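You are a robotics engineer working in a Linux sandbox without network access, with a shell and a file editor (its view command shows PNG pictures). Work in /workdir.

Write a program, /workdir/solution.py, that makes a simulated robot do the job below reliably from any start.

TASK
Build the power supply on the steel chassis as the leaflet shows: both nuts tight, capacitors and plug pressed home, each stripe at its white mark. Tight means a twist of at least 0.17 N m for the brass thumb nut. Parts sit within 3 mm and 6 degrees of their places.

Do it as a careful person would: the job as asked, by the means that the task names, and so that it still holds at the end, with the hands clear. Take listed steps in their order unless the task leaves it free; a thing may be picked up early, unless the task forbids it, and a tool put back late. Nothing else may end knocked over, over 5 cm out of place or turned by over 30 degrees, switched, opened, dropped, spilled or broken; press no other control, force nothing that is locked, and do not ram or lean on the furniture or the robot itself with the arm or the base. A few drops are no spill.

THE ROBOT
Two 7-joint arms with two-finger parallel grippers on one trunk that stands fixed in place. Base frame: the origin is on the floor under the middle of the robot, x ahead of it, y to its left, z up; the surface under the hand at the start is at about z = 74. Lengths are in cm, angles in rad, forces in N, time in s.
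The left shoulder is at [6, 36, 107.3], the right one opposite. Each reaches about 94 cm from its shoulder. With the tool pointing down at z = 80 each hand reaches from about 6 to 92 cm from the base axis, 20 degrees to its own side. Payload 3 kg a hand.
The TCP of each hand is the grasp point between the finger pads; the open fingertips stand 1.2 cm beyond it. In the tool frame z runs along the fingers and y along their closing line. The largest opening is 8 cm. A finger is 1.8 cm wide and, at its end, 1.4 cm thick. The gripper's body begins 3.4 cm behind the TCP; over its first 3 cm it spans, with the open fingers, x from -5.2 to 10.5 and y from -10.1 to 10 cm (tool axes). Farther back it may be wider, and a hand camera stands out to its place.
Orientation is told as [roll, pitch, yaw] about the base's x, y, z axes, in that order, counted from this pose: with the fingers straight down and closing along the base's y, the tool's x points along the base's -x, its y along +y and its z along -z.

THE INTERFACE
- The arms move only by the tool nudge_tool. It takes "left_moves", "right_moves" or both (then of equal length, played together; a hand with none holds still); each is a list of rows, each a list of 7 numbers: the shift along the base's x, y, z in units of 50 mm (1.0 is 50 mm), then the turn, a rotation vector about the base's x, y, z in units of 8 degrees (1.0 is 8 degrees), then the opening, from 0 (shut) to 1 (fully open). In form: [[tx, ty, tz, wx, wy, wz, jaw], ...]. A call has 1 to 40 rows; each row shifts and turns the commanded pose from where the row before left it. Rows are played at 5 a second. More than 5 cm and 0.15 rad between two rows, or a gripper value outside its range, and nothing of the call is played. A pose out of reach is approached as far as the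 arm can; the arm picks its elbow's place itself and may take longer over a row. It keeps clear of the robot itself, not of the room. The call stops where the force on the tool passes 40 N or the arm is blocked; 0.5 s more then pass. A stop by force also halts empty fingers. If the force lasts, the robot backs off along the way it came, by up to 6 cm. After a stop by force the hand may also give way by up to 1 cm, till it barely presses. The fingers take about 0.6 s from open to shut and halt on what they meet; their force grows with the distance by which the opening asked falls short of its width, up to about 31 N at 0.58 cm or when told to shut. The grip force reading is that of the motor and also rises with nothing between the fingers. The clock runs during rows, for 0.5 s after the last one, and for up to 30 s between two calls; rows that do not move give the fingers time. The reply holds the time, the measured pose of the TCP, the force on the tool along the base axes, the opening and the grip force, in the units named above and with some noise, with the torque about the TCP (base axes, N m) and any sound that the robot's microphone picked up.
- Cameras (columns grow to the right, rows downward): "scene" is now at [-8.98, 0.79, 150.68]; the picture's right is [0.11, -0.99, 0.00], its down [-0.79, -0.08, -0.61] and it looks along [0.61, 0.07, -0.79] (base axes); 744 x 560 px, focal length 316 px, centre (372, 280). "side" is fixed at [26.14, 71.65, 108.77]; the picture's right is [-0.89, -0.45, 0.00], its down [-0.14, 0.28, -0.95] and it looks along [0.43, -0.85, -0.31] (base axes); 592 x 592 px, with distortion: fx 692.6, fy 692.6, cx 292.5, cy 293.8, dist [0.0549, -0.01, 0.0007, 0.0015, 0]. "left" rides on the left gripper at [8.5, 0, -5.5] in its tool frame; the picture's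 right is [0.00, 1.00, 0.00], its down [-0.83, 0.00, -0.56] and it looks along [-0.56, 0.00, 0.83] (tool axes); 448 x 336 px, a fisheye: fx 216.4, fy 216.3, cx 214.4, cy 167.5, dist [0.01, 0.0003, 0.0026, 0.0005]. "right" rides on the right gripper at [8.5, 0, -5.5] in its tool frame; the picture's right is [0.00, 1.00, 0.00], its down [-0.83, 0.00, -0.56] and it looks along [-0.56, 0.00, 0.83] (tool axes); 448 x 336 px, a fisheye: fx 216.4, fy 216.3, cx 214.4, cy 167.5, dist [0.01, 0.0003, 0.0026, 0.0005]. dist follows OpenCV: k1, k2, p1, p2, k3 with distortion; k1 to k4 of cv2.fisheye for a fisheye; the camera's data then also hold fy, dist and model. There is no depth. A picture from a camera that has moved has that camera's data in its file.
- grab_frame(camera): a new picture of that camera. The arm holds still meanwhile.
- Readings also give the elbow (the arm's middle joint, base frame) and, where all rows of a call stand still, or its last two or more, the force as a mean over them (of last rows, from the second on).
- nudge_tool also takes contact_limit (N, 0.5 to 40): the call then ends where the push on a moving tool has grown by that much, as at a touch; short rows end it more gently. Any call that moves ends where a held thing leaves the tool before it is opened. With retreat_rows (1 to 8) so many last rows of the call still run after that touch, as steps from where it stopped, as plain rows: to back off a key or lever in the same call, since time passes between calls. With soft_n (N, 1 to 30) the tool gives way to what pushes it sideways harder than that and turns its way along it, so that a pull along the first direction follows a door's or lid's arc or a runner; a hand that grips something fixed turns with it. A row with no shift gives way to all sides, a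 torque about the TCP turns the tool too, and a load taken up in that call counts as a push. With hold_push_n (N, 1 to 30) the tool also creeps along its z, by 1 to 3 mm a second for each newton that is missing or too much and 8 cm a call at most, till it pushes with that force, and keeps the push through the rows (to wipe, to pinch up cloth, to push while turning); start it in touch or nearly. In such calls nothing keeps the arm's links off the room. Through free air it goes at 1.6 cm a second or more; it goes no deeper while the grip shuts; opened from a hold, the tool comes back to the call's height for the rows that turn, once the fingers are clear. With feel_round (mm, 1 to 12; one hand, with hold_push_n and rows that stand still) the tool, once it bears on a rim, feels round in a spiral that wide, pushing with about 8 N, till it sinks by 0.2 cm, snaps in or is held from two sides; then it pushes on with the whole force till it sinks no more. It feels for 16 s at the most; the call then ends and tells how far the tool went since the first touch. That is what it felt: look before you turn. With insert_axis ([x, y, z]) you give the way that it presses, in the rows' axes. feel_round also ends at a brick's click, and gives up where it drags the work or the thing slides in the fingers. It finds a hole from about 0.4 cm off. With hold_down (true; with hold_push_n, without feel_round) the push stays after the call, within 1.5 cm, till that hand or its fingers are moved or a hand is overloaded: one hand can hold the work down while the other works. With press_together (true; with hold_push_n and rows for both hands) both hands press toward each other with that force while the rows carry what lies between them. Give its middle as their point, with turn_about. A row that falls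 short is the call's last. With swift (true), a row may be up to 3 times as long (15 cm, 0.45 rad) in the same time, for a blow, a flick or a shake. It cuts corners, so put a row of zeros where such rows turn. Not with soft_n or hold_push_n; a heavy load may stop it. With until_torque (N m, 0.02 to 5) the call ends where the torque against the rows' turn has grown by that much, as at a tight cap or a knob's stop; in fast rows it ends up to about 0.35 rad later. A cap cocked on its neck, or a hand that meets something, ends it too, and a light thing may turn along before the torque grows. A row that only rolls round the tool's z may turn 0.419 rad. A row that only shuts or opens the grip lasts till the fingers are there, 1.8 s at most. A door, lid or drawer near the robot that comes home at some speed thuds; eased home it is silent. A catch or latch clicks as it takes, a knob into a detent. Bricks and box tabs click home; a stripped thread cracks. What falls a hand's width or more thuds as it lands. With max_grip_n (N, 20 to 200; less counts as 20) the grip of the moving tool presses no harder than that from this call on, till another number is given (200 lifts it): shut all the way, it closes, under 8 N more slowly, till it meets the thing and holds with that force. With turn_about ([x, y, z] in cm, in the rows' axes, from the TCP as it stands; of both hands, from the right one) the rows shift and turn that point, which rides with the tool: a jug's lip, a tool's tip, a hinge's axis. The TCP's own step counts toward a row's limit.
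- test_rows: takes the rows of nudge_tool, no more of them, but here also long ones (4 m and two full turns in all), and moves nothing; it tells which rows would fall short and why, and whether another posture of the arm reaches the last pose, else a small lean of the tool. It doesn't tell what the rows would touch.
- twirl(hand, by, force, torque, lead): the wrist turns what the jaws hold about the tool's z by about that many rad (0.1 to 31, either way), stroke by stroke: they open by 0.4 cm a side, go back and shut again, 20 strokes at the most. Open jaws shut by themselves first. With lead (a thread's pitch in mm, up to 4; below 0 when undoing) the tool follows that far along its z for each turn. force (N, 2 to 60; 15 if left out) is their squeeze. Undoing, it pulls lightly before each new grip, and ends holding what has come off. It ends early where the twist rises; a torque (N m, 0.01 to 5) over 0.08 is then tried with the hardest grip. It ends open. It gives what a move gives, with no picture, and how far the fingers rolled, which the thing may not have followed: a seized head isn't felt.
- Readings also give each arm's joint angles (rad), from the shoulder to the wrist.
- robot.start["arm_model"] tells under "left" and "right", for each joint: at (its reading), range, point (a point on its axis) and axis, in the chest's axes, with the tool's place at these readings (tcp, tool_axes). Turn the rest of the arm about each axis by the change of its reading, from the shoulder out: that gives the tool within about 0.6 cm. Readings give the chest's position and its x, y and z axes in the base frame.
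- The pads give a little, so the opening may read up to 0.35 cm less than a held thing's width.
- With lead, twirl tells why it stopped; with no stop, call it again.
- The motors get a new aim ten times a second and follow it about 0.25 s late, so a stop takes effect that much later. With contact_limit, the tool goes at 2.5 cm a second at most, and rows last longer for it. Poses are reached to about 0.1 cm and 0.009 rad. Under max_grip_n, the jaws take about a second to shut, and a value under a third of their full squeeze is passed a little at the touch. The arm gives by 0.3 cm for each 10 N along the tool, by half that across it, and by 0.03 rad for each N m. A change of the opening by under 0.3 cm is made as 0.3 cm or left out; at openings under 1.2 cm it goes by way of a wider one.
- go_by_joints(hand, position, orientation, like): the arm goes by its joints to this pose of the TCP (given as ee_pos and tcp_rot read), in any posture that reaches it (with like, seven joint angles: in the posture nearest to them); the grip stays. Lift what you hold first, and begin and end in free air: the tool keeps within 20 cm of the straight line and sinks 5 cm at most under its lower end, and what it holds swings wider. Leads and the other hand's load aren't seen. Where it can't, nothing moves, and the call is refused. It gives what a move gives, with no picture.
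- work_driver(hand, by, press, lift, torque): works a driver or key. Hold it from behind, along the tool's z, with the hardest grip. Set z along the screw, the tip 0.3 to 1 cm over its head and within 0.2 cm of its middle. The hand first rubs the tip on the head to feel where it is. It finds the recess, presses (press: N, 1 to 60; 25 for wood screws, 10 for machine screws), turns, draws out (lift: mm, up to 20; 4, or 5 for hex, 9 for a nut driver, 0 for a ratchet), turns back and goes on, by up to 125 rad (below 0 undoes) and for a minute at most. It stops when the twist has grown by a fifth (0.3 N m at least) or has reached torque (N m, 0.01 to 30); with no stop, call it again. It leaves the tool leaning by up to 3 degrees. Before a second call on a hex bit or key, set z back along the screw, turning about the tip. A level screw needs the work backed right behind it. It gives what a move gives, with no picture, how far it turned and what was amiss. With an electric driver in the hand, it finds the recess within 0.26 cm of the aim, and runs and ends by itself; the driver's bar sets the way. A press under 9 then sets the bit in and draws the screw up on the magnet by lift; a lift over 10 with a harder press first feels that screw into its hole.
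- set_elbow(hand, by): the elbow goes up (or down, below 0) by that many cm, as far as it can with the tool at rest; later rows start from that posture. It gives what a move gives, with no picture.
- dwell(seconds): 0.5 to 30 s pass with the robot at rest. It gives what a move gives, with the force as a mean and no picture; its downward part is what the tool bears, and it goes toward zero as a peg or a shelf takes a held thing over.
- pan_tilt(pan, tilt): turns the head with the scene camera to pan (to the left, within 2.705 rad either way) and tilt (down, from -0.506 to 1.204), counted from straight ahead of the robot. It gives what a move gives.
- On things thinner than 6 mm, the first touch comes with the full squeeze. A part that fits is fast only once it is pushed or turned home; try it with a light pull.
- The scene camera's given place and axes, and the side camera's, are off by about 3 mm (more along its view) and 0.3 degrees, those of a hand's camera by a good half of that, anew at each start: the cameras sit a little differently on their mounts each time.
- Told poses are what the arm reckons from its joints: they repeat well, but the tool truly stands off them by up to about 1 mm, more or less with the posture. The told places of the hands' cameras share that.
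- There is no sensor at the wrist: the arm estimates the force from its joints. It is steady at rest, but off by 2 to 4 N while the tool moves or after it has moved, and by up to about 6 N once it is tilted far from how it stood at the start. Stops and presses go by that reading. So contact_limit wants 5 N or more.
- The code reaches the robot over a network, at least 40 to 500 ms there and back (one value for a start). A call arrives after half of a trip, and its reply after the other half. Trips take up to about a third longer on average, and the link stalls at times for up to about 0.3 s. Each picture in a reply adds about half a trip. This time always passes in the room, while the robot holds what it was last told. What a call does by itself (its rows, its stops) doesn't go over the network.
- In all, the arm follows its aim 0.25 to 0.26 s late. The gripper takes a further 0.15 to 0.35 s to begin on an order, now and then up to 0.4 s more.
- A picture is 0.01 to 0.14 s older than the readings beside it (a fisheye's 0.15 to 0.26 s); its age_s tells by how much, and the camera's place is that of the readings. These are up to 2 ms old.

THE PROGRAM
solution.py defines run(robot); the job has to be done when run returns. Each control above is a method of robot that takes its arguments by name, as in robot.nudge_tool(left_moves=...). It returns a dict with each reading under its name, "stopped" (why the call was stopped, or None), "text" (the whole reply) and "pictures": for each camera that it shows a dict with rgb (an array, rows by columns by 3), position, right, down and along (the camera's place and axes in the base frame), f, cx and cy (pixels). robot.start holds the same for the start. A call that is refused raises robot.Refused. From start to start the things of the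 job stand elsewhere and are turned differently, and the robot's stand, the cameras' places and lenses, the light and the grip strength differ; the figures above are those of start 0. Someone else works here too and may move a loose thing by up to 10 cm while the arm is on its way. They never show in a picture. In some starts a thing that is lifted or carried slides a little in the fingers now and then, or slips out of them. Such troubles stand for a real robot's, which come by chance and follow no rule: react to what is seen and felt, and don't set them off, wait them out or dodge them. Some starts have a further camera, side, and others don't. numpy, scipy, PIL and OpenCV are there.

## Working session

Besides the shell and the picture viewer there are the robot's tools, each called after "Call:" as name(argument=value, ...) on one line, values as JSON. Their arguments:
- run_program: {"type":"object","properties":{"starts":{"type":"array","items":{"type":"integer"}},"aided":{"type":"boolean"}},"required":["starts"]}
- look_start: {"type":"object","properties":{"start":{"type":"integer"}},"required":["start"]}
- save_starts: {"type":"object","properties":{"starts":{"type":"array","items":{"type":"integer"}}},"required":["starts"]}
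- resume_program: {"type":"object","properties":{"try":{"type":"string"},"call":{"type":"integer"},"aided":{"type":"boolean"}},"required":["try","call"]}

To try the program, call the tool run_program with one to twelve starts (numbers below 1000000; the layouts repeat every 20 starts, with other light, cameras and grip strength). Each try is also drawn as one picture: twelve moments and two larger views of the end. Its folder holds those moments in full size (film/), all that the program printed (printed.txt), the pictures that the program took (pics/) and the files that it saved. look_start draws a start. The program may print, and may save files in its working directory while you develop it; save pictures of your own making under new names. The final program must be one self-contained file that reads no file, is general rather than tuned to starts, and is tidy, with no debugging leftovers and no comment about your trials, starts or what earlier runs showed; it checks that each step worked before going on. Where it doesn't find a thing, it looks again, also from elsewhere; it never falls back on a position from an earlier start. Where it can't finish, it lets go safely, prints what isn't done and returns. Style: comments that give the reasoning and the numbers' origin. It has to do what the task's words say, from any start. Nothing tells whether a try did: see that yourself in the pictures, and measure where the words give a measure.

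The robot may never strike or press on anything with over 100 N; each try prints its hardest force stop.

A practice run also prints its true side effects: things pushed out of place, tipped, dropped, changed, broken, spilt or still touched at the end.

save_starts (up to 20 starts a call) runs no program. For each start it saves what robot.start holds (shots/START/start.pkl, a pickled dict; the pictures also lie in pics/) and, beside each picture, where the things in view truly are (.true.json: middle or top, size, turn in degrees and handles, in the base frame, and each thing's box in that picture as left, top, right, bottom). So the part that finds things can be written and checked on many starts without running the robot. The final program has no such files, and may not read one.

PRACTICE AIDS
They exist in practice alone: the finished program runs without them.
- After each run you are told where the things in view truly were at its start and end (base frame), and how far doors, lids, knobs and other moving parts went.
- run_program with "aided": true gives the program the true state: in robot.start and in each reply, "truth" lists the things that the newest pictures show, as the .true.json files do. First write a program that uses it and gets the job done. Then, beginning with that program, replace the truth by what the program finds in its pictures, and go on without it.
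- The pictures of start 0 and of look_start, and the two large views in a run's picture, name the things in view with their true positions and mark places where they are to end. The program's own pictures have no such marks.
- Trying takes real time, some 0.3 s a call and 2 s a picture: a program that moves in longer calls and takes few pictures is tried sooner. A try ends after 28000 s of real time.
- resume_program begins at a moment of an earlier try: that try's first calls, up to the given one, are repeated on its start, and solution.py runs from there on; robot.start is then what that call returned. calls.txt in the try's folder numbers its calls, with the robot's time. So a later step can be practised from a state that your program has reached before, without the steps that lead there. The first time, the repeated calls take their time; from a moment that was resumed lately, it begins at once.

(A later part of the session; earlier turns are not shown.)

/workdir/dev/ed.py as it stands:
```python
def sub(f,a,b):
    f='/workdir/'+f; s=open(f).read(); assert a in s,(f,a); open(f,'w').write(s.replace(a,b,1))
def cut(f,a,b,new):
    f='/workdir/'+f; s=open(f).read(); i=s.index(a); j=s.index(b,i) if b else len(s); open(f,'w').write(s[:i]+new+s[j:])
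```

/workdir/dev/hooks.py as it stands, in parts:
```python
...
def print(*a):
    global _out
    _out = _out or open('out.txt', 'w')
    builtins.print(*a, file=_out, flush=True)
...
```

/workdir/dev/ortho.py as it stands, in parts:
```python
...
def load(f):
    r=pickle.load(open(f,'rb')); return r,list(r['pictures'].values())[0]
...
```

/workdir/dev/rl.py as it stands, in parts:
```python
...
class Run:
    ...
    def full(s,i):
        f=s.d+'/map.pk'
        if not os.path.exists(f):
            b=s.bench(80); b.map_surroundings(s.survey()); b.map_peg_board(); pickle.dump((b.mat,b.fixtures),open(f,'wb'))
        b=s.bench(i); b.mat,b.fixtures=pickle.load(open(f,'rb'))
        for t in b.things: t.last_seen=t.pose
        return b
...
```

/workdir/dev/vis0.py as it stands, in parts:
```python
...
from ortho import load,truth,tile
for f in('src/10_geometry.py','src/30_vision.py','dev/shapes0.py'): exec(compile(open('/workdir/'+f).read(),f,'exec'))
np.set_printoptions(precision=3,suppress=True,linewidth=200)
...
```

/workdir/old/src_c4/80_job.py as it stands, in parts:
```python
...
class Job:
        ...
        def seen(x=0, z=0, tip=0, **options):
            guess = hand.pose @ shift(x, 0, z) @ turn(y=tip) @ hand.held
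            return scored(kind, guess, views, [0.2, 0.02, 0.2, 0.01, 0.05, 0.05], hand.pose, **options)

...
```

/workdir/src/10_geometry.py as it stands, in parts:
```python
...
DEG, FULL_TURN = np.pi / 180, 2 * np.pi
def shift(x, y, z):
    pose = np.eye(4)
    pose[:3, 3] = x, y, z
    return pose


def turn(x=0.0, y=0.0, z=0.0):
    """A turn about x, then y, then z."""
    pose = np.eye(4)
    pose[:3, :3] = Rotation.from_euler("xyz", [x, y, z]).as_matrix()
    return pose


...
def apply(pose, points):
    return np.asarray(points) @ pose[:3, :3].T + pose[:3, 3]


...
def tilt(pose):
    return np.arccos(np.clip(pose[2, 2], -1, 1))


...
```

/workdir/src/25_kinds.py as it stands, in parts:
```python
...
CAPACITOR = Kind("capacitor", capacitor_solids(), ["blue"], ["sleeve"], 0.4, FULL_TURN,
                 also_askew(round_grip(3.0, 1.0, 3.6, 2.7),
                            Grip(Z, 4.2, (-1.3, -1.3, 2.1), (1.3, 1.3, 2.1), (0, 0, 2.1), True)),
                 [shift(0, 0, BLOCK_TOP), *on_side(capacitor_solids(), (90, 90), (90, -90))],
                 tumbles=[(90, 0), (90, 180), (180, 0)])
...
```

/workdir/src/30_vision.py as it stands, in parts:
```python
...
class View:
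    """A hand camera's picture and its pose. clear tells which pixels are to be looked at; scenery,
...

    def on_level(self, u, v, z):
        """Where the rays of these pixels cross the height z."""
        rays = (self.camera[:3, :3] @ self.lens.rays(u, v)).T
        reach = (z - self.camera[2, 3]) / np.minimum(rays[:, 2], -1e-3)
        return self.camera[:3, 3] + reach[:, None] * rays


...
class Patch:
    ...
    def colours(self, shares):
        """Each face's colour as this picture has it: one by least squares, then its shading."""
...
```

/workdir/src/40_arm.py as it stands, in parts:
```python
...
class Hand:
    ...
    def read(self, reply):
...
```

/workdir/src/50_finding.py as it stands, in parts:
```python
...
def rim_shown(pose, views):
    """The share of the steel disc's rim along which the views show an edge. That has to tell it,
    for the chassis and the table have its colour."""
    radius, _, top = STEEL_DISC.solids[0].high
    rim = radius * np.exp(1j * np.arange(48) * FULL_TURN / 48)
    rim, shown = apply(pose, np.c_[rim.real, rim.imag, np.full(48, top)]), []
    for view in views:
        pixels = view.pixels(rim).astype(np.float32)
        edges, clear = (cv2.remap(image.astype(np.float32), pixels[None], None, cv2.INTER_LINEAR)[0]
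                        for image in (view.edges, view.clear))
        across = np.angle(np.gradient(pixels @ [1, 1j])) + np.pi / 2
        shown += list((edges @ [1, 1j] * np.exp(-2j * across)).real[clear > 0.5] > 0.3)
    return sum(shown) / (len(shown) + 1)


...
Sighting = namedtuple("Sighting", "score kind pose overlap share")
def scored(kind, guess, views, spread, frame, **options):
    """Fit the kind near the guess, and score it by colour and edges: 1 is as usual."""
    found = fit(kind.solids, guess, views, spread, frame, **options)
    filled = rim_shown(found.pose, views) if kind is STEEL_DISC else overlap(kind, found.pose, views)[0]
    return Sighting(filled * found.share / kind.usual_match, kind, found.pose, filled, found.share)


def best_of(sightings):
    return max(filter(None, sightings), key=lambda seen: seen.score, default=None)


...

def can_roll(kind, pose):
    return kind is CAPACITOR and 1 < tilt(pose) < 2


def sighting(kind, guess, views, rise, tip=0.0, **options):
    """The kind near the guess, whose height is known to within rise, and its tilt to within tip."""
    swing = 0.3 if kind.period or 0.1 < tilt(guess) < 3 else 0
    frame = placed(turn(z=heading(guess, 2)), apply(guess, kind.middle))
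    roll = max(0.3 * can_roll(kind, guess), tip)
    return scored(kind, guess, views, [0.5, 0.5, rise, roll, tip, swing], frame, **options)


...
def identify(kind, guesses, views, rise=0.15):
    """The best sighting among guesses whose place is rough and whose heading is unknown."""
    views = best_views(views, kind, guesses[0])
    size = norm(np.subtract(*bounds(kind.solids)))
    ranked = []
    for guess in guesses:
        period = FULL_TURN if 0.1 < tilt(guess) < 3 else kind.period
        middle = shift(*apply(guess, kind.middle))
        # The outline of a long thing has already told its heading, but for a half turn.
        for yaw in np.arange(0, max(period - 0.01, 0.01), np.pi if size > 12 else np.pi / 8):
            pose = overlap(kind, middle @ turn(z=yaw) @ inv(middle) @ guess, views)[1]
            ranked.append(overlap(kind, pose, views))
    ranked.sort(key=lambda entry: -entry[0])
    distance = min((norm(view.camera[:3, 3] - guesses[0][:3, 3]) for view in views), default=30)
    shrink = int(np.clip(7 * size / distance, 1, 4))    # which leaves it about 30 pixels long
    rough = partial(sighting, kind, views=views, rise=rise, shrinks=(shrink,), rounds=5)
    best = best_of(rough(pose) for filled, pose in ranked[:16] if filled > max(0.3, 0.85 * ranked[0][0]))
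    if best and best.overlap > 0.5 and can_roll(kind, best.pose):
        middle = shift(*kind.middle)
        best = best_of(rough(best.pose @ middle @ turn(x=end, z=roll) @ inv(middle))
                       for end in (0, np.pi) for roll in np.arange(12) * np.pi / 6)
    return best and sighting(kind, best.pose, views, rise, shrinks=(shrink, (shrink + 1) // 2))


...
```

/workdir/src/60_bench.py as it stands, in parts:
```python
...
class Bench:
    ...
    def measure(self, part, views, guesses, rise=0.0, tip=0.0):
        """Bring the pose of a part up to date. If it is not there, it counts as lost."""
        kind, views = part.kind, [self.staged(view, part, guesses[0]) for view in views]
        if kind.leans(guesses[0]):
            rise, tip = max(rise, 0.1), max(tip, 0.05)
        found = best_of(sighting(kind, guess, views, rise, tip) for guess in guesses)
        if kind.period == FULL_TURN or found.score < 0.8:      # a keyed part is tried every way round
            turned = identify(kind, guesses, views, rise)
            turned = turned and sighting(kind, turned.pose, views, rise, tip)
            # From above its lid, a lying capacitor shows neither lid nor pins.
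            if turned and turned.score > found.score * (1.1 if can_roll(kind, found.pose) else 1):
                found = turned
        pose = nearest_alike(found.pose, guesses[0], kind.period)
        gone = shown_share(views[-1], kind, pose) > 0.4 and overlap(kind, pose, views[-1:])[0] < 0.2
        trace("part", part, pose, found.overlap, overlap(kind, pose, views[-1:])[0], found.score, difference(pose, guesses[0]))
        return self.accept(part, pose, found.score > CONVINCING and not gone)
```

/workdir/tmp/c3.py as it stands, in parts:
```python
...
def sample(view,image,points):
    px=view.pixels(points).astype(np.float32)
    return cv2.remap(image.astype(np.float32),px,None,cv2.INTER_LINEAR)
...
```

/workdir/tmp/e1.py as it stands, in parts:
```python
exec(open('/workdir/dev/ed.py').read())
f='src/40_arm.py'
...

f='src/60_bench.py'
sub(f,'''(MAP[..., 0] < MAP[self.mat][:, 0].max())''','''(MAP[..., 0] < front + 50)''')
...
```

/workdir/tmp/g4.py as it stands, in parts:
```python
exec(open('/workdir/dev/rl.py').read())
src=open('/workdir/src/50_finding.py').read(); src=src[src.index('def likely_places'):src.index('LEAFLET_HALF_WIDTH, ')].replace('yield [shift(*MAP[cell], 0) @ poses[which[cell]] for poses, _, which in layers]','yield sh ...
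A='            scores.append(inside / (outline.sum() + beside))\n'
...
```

View /workdir/tmp/m.png

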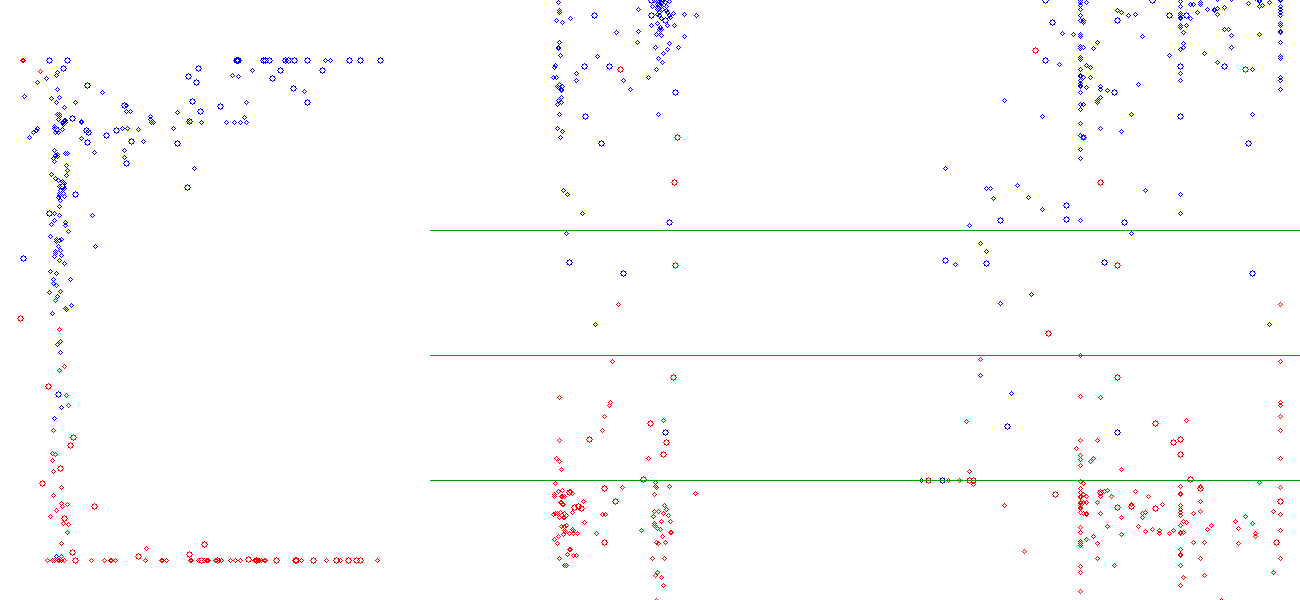

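```bash
cd /workdir && python3 - <<'E'
exec(open('dev/ed.py').read())
sub('src/30_vision.py','''    def on_level(self, u, v, z):''','''    def sample(self, image, points):
        """What an image of this view's size shows at a table of points; 0 outside of it."""
        return cv2.remap(image.astype(np.float32), self.pixels(points).astype(np.float32), None, cv2.INTER_LINEAR)

    def edges_along(self, points):
        """How clearly an edge runs along the rows of a table of points: 1 at a plain one, -1 across."""
        across = np.angle(np.gradient(self.pixels(points) @ [1, 1j], axis=1)) + np.pi / 2
        return (self.sample(self.edges, points) @ [1, 1j] * np.exp(-2j * across)).real

    def on_level(self, u, v, z):''')
sub('src/50_finding.py','''    rim, shown = apply(pose, np.c_[rim.real, rim.imag, np.full(48, top)]), []
    for view in views:
        pixels = view.pixels(rim).astype(np.float32)
        edges, clear = (cv2.remap(image.astype(np.float32), pixels[None], None, cv2.INTER_LINEAR)[0]
                        for image in (view.edges, view.clear))
        across = np.angle(np.gradient(pixels @ [1, 1j])) + np.pi / 2
        shown += list((edges @ [1, 1j] * np.exp(-2j * across)).real[clear > 0.5] > 0.3)
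    return sum(shown) / (len(shown) + 1)
''','''    rim, shown = apply(pose, [np.c_[rim.real, rim.imag, np.full(48, top)]]), []
    for view in views:
        shown += list(view.edges_along(rim)[view.sample(view.clear, rim) > 0.5] > 0.3)
    return sum(shown) / (len(shown) + 1)


def can_roll(kind, pose):
    return kind is CAPACITOR and 1 < tilt(pose) < 2


def end_for_end(pose, views):
    """Whether a lying capacitor's lid and pins are seen to be the other way round; the fit makes
    too little of such small things. An end that faces the camera by over 10 degrees is blue unless
    it is the lid; beyond one that is seen edge on, the pins show as lengthwise edges."""
    votes, ring = 0, 0.8 * np.exp(1j * np.arange(16) * FULL_TURN / 16)
    for view, (z, out) in product(views, ((4.2, 1), (0, -1))):
        eye = apply(inv(pose), view.camera[:3, 3]) - [0, 0, z]
        end, facing = pose @ shift(0, 0, z) @ turn(z=np.arctan2(eye[1], eye[0])), out * eye[2] / norm(eye)
        face = apply(end, [np.c_[ring.real, ring.imag, np.zeros(16)]])
        pins = apply(end, [[(0, y, out * t) for t in np.linspace(0.1 + 1.4 * abs(facing), 0.5, 4)]
                           for y in np.linspace(-0.7, 0.7, 29)])
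        if facing > 0.17 and view.sample(view.clear, face).mean() > 0.8:
            votes += 2 * out * (1 - 2 * view.sample(view.colours["blue"], face).mean())
        elif abs(facing) < 0.2 and view.sample(view.clear, pins).mean() > 0.9:
            votes += out * np.clip(0.9 - np.sort(view.edges_along(pins).mean(1))[-4:].mean(), -1, 1)
    return votes < -0.3
''')
sub('src/50_finding.py','''def can_roll(kind, pose):
    return kind is CAPACITOR and 1 < tilt(pose) < 2


def sighting(''','''def sighting(''')
sub('src/50_finding.py','''    return Sighting(filled * found.share / kind.usual_match, kind, found.pose, filled, found.share)
''','''    score = filled * found.share / kind.usual_match
    if can_roll(kind, found.pose) and end_for_end(found.pose, views):
        score *= 0.65
    return Sighting(score, kind, found.pose, filled, found.share)
''')
sub('src/50_finding.py','''    best = best_of(rough(pose) for filled, pose in ranked[:16] if filled > max(0.3, 0.85 * ranked[0][0]))
    if best and best.overlap > 0.5 and can_roll(kind, best.pose):
        middle = shift(*kind.middle)
        best = best_of(rough(best.pose @ middle @ turn(x=end, z=roll) @ inv(middle))
                       for end in (0, np.pi) for roll in np.arange(12) * np.pi / 6)
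    return best and sighting(kind, best.pose, views, rise, shrinks=(shrink, (shrink + 1) // 2))
''','''    best = best_of(rough(pose) for filled, pose in ranked[:16] if filled > max(0.3, 0.85 * ranked[0][0]))
    choices, middle = [best] if best else [], shift(*kind.middle)
    if best and best.overlap > 0.5 and can_roll(kind, best.pose):
        choices = [best_of(rough(best.pose @ middle @ turn(x=end, z=roll) @ inv(middle))
                           for roll in np.arange(12) * np.pi / 6) for end in (0, np.pi)]
    return best_of(sighting(kind, seen.pose, views, rise, shrinks=(shrink, (shrink + 1) // 2)) for seen in choices)
''')
sub('src/60_bench.py','''(1.1 if can_roll(kind, found.pose) else 1)''','''(1.2 if can_roll(kind, found.pose) else 1)''')
sub('src/60_bench.py','''            # From above its lid, a lying capacitor shows neither lid nor pins.
''','''            # A lying capacitor may show neither lid nor pins; then it stays the way round that it was.
''')
E
cat dev/v1.py | head -30
cat > tmp/c4.py <<'E'
exec(open('/workdir/dev/rl.py').read())
D=pickle.load(open('tmp/caps.pk','rb'))[int(sys.argv[1])::2]; m=shift(*CAPACITOR.middle); flip=m@turn(x=np.pi)@inv(m)
from collections import Counter
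C=Counter()
for d,i,pose,e,dist,score,args in D:
    if not .15<abs(e[2])<.48: continue
    v=View(*args); true=pose@flip if e[2]>0 else pose
    a,b=end_for_end(true,[v]),end_for_end(true@flip,[v])
    s=identify(CAPACITOR,[shift(*apply(true,CAPACITOR.middle)[:2],0)@CAPACITOR.rests[1]],[v]); ok=s and s.pose[:3,2]@true[:3,2]>0
    C[('near' if dist<16 else 'far'),'WRONG' if a else 'right' if b else 'none',bool(ok)]+=1
    if a or (dist<16 and not ok): print(d,i,round(dist),a,b,ok,apply(true,CAPACITOR.middle).round(1))
print(C)
E
(python3 tmp/c4.py 0 & python3 tmp/c4.py 1; wait)
```

```text
import sys,glob,time,pickle,os,json
os.environ['OMP_NUM_THREADS']='1'; os.environ['OPENBLAS_NUM_THREADS']='1'
sys.path.insert(0,'/workdir/dev')
from ortho import load,truth,tile
for f in sorted(glob.glob('/workdir/src/*.py')): exec(compile(open(f).read(),f,'exec'))
np.set_printoptions(precision=3,suppress=True,linewidth=200)
s=open('/workdir/dev/vis0.py').read(); exec(s[s.index('a=np.arctan2'):])
def tpose(t):
    n=t['name']; c=np.array(t['centre']); y=t['yaw']*DEG
    if n=='blue capacitor': return shift(*c)@(turn(z=y+np.pi/2)@turn(x=-np.pi/2)@turn(z=np.pi/2) if t['tilt']>45 else turn(z=y+np.pi))@shift(0,0,-1.8)
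    if n=='orange terminal plug': return shift(*c)@turn(z=y)@turn(x=t['tilt']*DEG)@turn(z=np.pi)@shift(0,0,-.55)
    return shift(*c[:2],t['foot_top_z'][0])@turn(z=y)
SOL={'steel chassis':chassis_solids(),'rubber disc':disc_solids(2.6),'steel disc':disc_solids(2.4),'ring transformer':transformer_solids(),'finned heat sink':sink_solids(),'square rectifier':rectifier_solids(),'brass thumb nut':nut_solids(),'blue capacitor':capacitor_solids(),'orange terminal plug':plug_solids(),'capacitor block':block_solids()}
KN={'steel chassis':CHASSIS,'capacitor block':BLOCK,'rubber disc':RUBBER_DISC,'steel disc':STEEL_DISC,'ring transformer':TRANSFORMER,'finned heat sink':SINK,'square rectifier':RECTIFIER,'brass thumb nut':NUT,'blue capacitor':CAPACITOR,'orange terminal plug':PLUG}
PAL={'grey':(190,190,190),'mat':(120,110,60),'green':(0,200,0),'blue':(255,0,0),'orange':(0,90,255),'brass':(0,255,255),'wood':(120,160,220),'dark':(0,0,0)}
def classes(v):
    im=np.zeros((336,448,3),np.uint8)
    for n,c in PAL.items(): im[v.colours[n]]=c
    im[~v.clear]=(90,0,90); return im[::-1,::-1].copy()
def pic(v): return v.rgb[::-1,::-1,::-1].astype(np.uint8).copy()
def trace(*a): pass
_tp=tpose
def tpose(t): return raised(_tp(t),-74)@shift(8*(t['name']=='steel chassis'),0,0)
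def oldview(f):
    r,p=load(f); return r,View(p,None,raised(toolof(r),-74),inv(toolof(r))@told_camera(p),r['width'])
def err(K,pose,T):
    n=[k for k,v in KN.items() if v is K][0]
    tt=min((t for t in T if t['name']==n),key=lambda t:apart(tpose(t),pose),default=None)
    if tt is None: return 99,0
    d=difference(pose,tpose(tt))
runs/023_start35 604 13 True False False [37.2 -2.3  1.5]
runs/023_start84 652 13 False True False [31.9 -1.8  1.3]
runs/028_start33 711 13 False True False [ 54.9 -12.    1.5]
Counter({('near', 'right', True): 153, ('far', 'right', True): 40, ('far', 'none', True): 5, ('near', 'right', False): 2, ('far', 'none', False): 1, ('near', 'none', True): 1, ('near', 'WRONG', False): 1, ('far', 'right', False): 1})
runs/021_start32 403 32 True False False [ 54.2 -22.6   1.5]
runs/021_start32 418 32 True False False [ 54.3 -22.6   1.4]
runs/023_start35 6 25 True False False [ 50.9 -21.3   1.6]
runs/023_start79 676 33 True False False [ 65.7 -24.9   1.4]
Counter({('near', 'right', True): 146, ('far', 'right', True): 41, ('far', 'right', False): 4, ('far', 'WRONG', False): 4, ('far', 'none', True): 3, ('near', 'none', True): 2, ('far', 'none', False): 1})
```

```bash
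cd /workdir && wc -l src/*.py && cat src/70_planning.py
```

```text
    15 src/00_head.py
   131 src/10_geometry.py
   120 src/20_shapes.py
   123 src/25_kinds.py
   351 src/30_vision.py
   246 src/40_arm.py
   268 src/50_finding.py
   199 src/60_bench.py
   284 src/70_planning.py
   510 src/80_job.py
  2247 total


# ---------------------------------------------------------------------------- planning

@lru_cache(maxsize=None)
def hand_points(shut, opened):
    """Points on the fingers from one opening to the other, and on the rest of the hand."""
    return cloud(finger_solids(shut) + finger_solids(opened), 0.65), cloud(body_solids(), 1.3)


class Room:
    """How high the bench is everywhere, with a margin. A hand that is clear of that is also
    clear all the way up, and all the way down to there."""

    def __init__(self, bench, but=None, margin=0.0):
        self.heights = bench.heights(but)
        # From 7 cm beside the mat on lie the neighbours' leads and cardboard, up to 1.3 cm high.
        litter = 1.3 * ~spread_out(bench.mat, 5 / CELL).any(0)
        self.for_body = spread_out(np.maximum(self.heights, litter), 3 + margin / CELL) + 0.25 + margin
        self.for_fingers = spread_out(self.heights, 1 + margin / CELL) + 0.12 + margin

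    @staticmethod
    def depth(heights, points, poses):
        points = points @ poses[:, :3, :3].transpose(0, 2, 1) + poses[:, None, :3, 3]
        return (heights[cells(points)] - points[..., 2]).max(1)

    def lack(self, poses, shut, opened, load=None):
        """By how much the hand, with the points of its load, is too low at each of the poses."""
        poses = np.reshape(poses, (-1, 4, 4))
        fingers, body = hand_points(round(shut, 1), round(opened, 1))
        fingers = fingers if load is None else np.vstack([fingers, load])
        return np.maximum(self.depth(self.for_fingers, fingers, poses),
                          self.depth(self.for_body, body, poses))

    def free_spots(self, mat, count):
        """The places on the mat that are farthest from everything, within easy reach, and rather
        not by the table's front, over which a part might roll."""
        free = cv2.distanceTransform((self.heights <= 0).astype(np.uint8), cv2.DIST_L2, 5) * CELL
        inland = cv2.distanceTransform(mat.astype(np.uint8), cv2.DIST_L2, 5) * CELL
        worth = np.minimum(free, 12) - 0.08 * norm(MAP - [48, -8], axis=-1) - 99 * (inland < 4)
        worth -= 0.3 * np.maximum(MAP[mat][:, 0].min() + 10 - MAP[..., 0], 0)
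        worth[free < 4] = -99     # the heat sink reaches 3.6 cm from its middle
        for _ in range(count):
            cell = np.unravel_index(worth.argmax(), worth.shape)
            if worth[cell] > -50:
                yield shift(*MAP[cell], 0)
            worth[norm(MAP - MAP[cell], axis=-1) < 7] = -99


def holds(kind, grips, pose, leans):
    """The ways to grip a part as it rests, with a level closing line: grip and tool pose."""
    for grip in grips:
        if grip.line and abs(pose[2, :3] @ grip.line) > 0.3:
            continue
        line, point = grip.heading(pose), apply(pose, grip.point)
        if grip.line == Z:      # on the part's ends, the fingertips have to stay above its pins
            point[2] = apply(pose, kind.pins)[:, 2].max() + 1.3
        yaws = (heading(pose) + np.arange(0, FULL_TURN - 0.01, 0.5 / max(grip.width, 2)) if line is None
                else line + grip.askew + np.array([-0.5, 0.5]) * np.pi)
        for yaw, lean in product(yaws, leans):
            yield grip, placed(attitude(yaw, lean * DEG), point)


def allowed_drop(kind):
    """The fingertips may reach below a low part, which then sinks the last bit by itself."""
    return 0.7 if kind in DISCS else 0.4 if kind in (RECTIFIER, NUT) else 0


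def lean_and_roll(pose):
    return np.arctan2(pose[2, 0], -pose[2, 2]), np.arcsin(np.clip(pose[2, 1], -1, 1))


def strain(hand, room, poses):
    """How awkward the arm stands at the poses, which it passes in turn; inf where it cannot."""
    chain, cost = hand.chain, 0.0
    joints, last = chain.rest, chain.tool
    for pose in poses:
        way = chain.line(last, pose, 8, 0.3)
        joints, last = chain.follow(joints, way), pose
        if joints is None or apart(way[-1], pose) > 0.01:
            return np.inf
        to_stop = np.minimum(joints - chain.limits[:, 0], chain.limits[:, 1] - joints)
        to_stop[3] = min(to_stop[3], joints[3] - 0.6)      # a straight elbow cannot feel or steer
        to_stop[4:] -= 0.15                                # the wrist's angles are less well foreseen
        wrist = chain.forward(joints)[1][5]
        shell = wrist + 7.5 * np.array([[0, 0, -1], [1, 0, 0], [0.7, 0, -0.7], [0, -0.7, -0.7]])
        if to_stop.min() < 0.07 or (room.for_body[cells(shell)] > shell[:, 2]).any():
            return np.inf
        cost += (0.2 / (to_stop + 0.03)).sum() + (norm((wrist - chain.points[0])[:2]) / 65) ** 4
    return cost


# pick and place are poses of the tool; goal is that of the part.
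Move = namedtuple("Move", "cost hand grip gap pick place goal")

LEANS = range(-35, 56, 5)     # farther, camera or socket would touch the table
RELEASE_GAP = 0.35


def carries(room, kind, grips, pose, goals, leans):
    """Every grip by which a part can go from its pose to one of the goals."""
    moves, drop = [], allowed_drop(kind)
    for grip, pick in holds(kind, grips, pose, leans):
        lean, roll = lean_and_roll((goals @ inv(grip.squeezed(pick, pose))).transpose(1, 2, 0))
        some = (abs(roll) < 0.3) & (-39 * DEG < lean) & (lean < 56 * DEG)
        if not some.any():
            continue
        # The fingers come down with a good gap to the part if that costs no height.
        lift, gap = min((max(room.lack(pick, grip.width, grip.span() + 2 * gap)[0], 0) - 0.1 * gap, gap)
                        for gap in (0.8, 0.35))
        pick = raised(pick, lift + 0.1 * gap)
        held = grip.squeezed(pick, pose)
        enough = min(0.42, 0.5 * norm(np.subtract(grip.high, grip.low)))
        if grip.bite(held) < enough:
            continue
        places = goals[some] @ inv(held)
        lacks = np.maximum(room.lack(places, grip.width, grip.width + 2 * RELEASE_GAP) - drop, 0)
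        for goal, place, lack, end_lean in zip(goals[some], places, lacks, lean[some]):
            higher = inv(place) @ raised(place, lack)
            bite = grip.bite(inv(higher) @ held)
            if bite >= enough:
                cost = 3 * (0.9 - bite) + lift + lack - gap + grip.makeshift + 2 * abs(grip.askew)
                cost += 0.8 * abs(lean_and_roll(pick)[0]) + 1.2 * abs(end_lean)
                moves.append(Move(cost, None, grip, gap, pick @ higher, place @ higher, goal))
    return moves


def failed_before(part, hand, move):
    """How much speaks against a move because it is like those that went wrong."""
    def alike(a, b):
        return apart(a, b) < 2 and norm(difference(a, b)[3:]) < 0.5

    return sum((0.25 + alike(move.pick, failed.pick) + 0.5 * alike(move.place, failed.place))
               * (1 + (hand is failed.hand)) for failed in part.failures if apart(move.pick, failed.pick) < 4)


def best_move(hands, room, moves, part, seat):
    """The move and hand that do best when the arm's posture is counted in, or None."""
    def rough_cost(hand, move):
        """The wrist's turn and the reach, which are quick to tell. A nut is run down in strokes
        of half a turn, for which the wrist best starts wound back by half of that."""
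        ends, wound = (move.pick, move.place), 1.5 * (seat.way == "screw")
        twist = [hand.chain.coordinates(end)[3] - hand.chain.middle_yaw(end) - wound for end in ends]
        reach = [norm(end[:2, 3] - hand.chain.points[0, :2]) for end in ends]
        cost = 0.08 * np.square(twist).sum() + (max(reach) / 75) ** 4 + 0.5 * hand.parked
        return move.cost + cost + failed_before(part, hand, move)

    def within_reach(hand):
        """The roughly best moves that the hand can make; the farther down, the more are skipped."""
        ranked = sorted(moves, key=partial(rough_cost, hand))
        for rank in np.unique(np.geomspace(8, 7 + len(moves), 40).round()) - 8 if moves else ():
            move = ranked[int(rank)]
            cost = strain(hand, room, [raised(move.pick, 5), move.pick, raised(move.place, 5), move.place])
            if cost < np.inf:
                yield move._replace(cost=rough_cost(hand, move) + cost / 2, hand=hand)

    return min((move for hand in hands for move in islice(within_reach(hand), 4)),
               key=lambda move: move.cost, default=None)


# Where a part is to go: its pose on a base (None for the table), how far above that it first
# meets a stud or the holes, and how it gets from there into place.
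Seat = namedtuple("Seat", "base pose entry way")
TABLE_SEAT = Seat(None, None, 0, "lay")


def ways_round(pose, period):
    return np.array([pose @ turn(z=yaw) for yaw in np.arange(0, FULL_TURN - 0.01, period or np.pi / 12)])


class Planner:
    """Chooses the next move that brings a part nearer to its seat on the chassis."""

    def __init__(self, bench, hands, part, seat):
        self.bench, self.hands, self.part, self.kind, self.seat = bench, hands, part, part.kind, seat
        self.room = Room(bench, but=part)

    def best(self, pose, seats, leans, makeshift=False):
        """The best move to any of the seats, each given with its poses; and that seat."""
        grips = self.kind.upturned_grips if tilt(pose) > 2.3 else self.kind.grips
        found, grips = [], [grip for grip in grips if makeshift or not grip.makeshift]
        for seat, goals in seats:
            moves = carries(self.room, self.kind, grips, pose, goals, leans)
            found.append((best_move(self.hands, self.room, moves, self.part, seat), seat))
        return min((pair for pair in found if pair[0]), key=lambda pair: pair[0].cost, default=None)

    def on_table(self, rests, spots):
        """Free spots; one to which the part has been brought in vain comes last."""
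        spots = sorted(self.room.free_spots(self.bench.mat, spots),
                       key=lambda spot: sum(apart(spot, pose) < 4 for pose in self.part.stopovers))
        return [(TABLE_SEAT, ways_round(spot, 0) @ rest) for spot in spots for rest in rests]

    def stands(self):
        """Where the part can stand upright; one with pins only in the block's holes."""
        if self.kind not in (CAPACITOR, PLUG):
            return self.on_table([np.eye(4)], 3)
        block = self.bench.block
        rests, period = ((PLUG_REST,), FULL_TURN) if self.kind is PLUG else (CAPACITOR_RESTS, 0)
        rests = [shift(0, y, BLOCK_TOP) for y in rests]
        return [(Seat(block, rest, 0.7, "stand"), ways_round(block.pose @ rest, period)) for rest in rests
                if self.room.heights[cells((block.pose @ rest)[:3, 3])] < BLOCK_TOP + 1]

    def forward(self, pose):
        """A move to the seat; for a part that is not upright, one that rights it by a quarter turn."""
        if tilt(pose) < 0.3:
            goals = ways_round(self.seat.base.pose @ self.seat.pose, self.kind.period)
            lean = tilt(pose) / DEG
            return self.best(pose, [(self.seat, goals)], (0, lean, -lean) if self.kind.leans(pose) else (0,))
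        if tilt(pose) < 1.8:
            return self.best(pose, self.stands(), LEANS)
        sides = [[rest for rest in rests if 1.3 < tilt(rest) < 1.8] for rests in (self.kind.rests, self.kind.tumbles)]
        return self.best(pose, self.on_table(sides[0] or sides[1], 3), LEANS)

    def overturn(self, pose):
        """A part that cannot be righted from one side gets onto the other by way of its top."""
        tops = [rest for rest in self.kind.tumbles if tilt(rest) > 3 and 1.3 < tilt(pose) < 1.8]
        return self.best(pose, self.on_table(tops, 3), LEANS)

    def sideways(self, pose, then):
        """A move to a free spot, and a heading there, from which then() finds a move."""
        rest = resting(self.kind.solids, pose)
        if self.kind.leans(pose):
            rest = max([np.eye(4), *self.kind.rests, *self.kind.tumbles], key=lambda rest: rest[2, :3] @ pose[2, :3])
        for seat, goals in self.on_table([rest], 20) if tilt(rest) > 0.3 else self.stands():
            onward = [(then(goal), goal) for goal in goals[::2]]
            onward = sorted((plan[0].cost, number, goal) for number, (plan, goal) in enumerate(onward) if plan)
            for count in (3, len(onward)) if onward else ():
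                goals = np.array([goal for *_, goal in onward[:count]])
                plan = self.best(pose, [(seat, goals)], LEANS[1::2], makeshift=True)
                if plan:
                    return plan
        return None

    def shove(self, pose):
        """A push with the shut fingertips that brings a cornered part onto more level ground."""
        points, heights = apply(pose, cloud(self.kind.solids, 0.4)), self.room.heights
        middle, with_part, moves = points.mean(0) * [1, 1, 0], Room(self.bench), []

        def blocked(step):
            return (heights[cells(points + step)] > points[:, 2] + 0.25).sum()

        for bearing, quarter in product(np.arange(24) * FULL_TURN / 24, range(4)):
            step = apply(turn(z=bearing), [CELL, 0, 0])
            tool = attitude(bearing + quarter * np.pi / 2)
            way = np.array([placed(tool, middle + n * step) for n in range(-32, 32)])
            lowest = self.room.lack(way, 0, 0)
            touch = (with_part.lack(way[:32], 0, 0) > lowest[:32] + 0.1).argmax()
            top = points[(points - middle) @ step < 0, 2].max()
            for count in (10, 16, 24) if touch > 1 else ():
                z, goal = lowest[touch - 2:touch + count + 1].max(), middle + count * step
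                bite = top - (z - 1.22)
                if (bite > 0.15 and self.bench.mat[cells(goal)]
                        and max(blocked(n * step) for n in range(count)) == blocked(0)):
                    uneven = heights[norm(MAP - goal[:2], axis=-1) < 4.5].std()
                    # Away from the table's edge is safer, should the part roll on.
                    cost = 5 * uneven - 2 * min(bite, 0.8) - 0.5 * np.cos(bearing)
                    begin, end = raised(way[touch - 2], z), raised(way[touch + count], z)
                    moves.append(Move(cost, None, None, 0, begin, end, None))
        return best_move(self.hands, self.room, moves, self.part, TABLE_SEAT)

    def next_move(self, pose):
        plan = self.forward(pose)
        if plan and failed_before(self.part, plan[0].hand, plan[0]) < 4:
            return plan
        plan = self.sideways(pose, self.forward) or plan
        if plan or any(rest[2, :3] @ pose[2, :3] > 0.9 for rest in self.kind.rests):
            return plan
        return self.overturn(pose) or self.sideways(pose, self.overturn)


def steps(chassis):
    """The leaflet's steps 2 to 9: what goes where on the chassis."""
    def on_stud(stud, z, way="thread"):
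        return Seat(chassis, shift(*stud[:2], z), stud[2] - z, way)

    def on_board(y):
        return Seat(chassis, shift(0, y, BOARD_TOP), 0.7, "press")

    return [(RUBBER_DISC, on_stud(LONG_STUD, PLATE_TOP)), (TRANSFORMER, on_stud(LONG_STUD, 1.9)),
            (RUBBER_DISC, on_stud(LONG_STUD, 4.9)), (STEEL_DISC, on_stud(LONG_STUD, 5.2)),
            (SINK, on_stud(SHORT_STUD, PLATE_TOP)), (RECTIFIER, on_stud(SHORT_STUD, 1.8)),
            # The low nut goes first: the palm that turns it sweeps over the long stud.
            (NUT, on_stud(SHORT_STUD, 2.7, "screw")), (NUT, on_stud(LONG_STUD, 5.5, "screw")),
            *((CAPACITOR, on_board(y)) for y in CAPACITOR_SEATS), (PLUG, on_board(PLUG_SEAT))]
```

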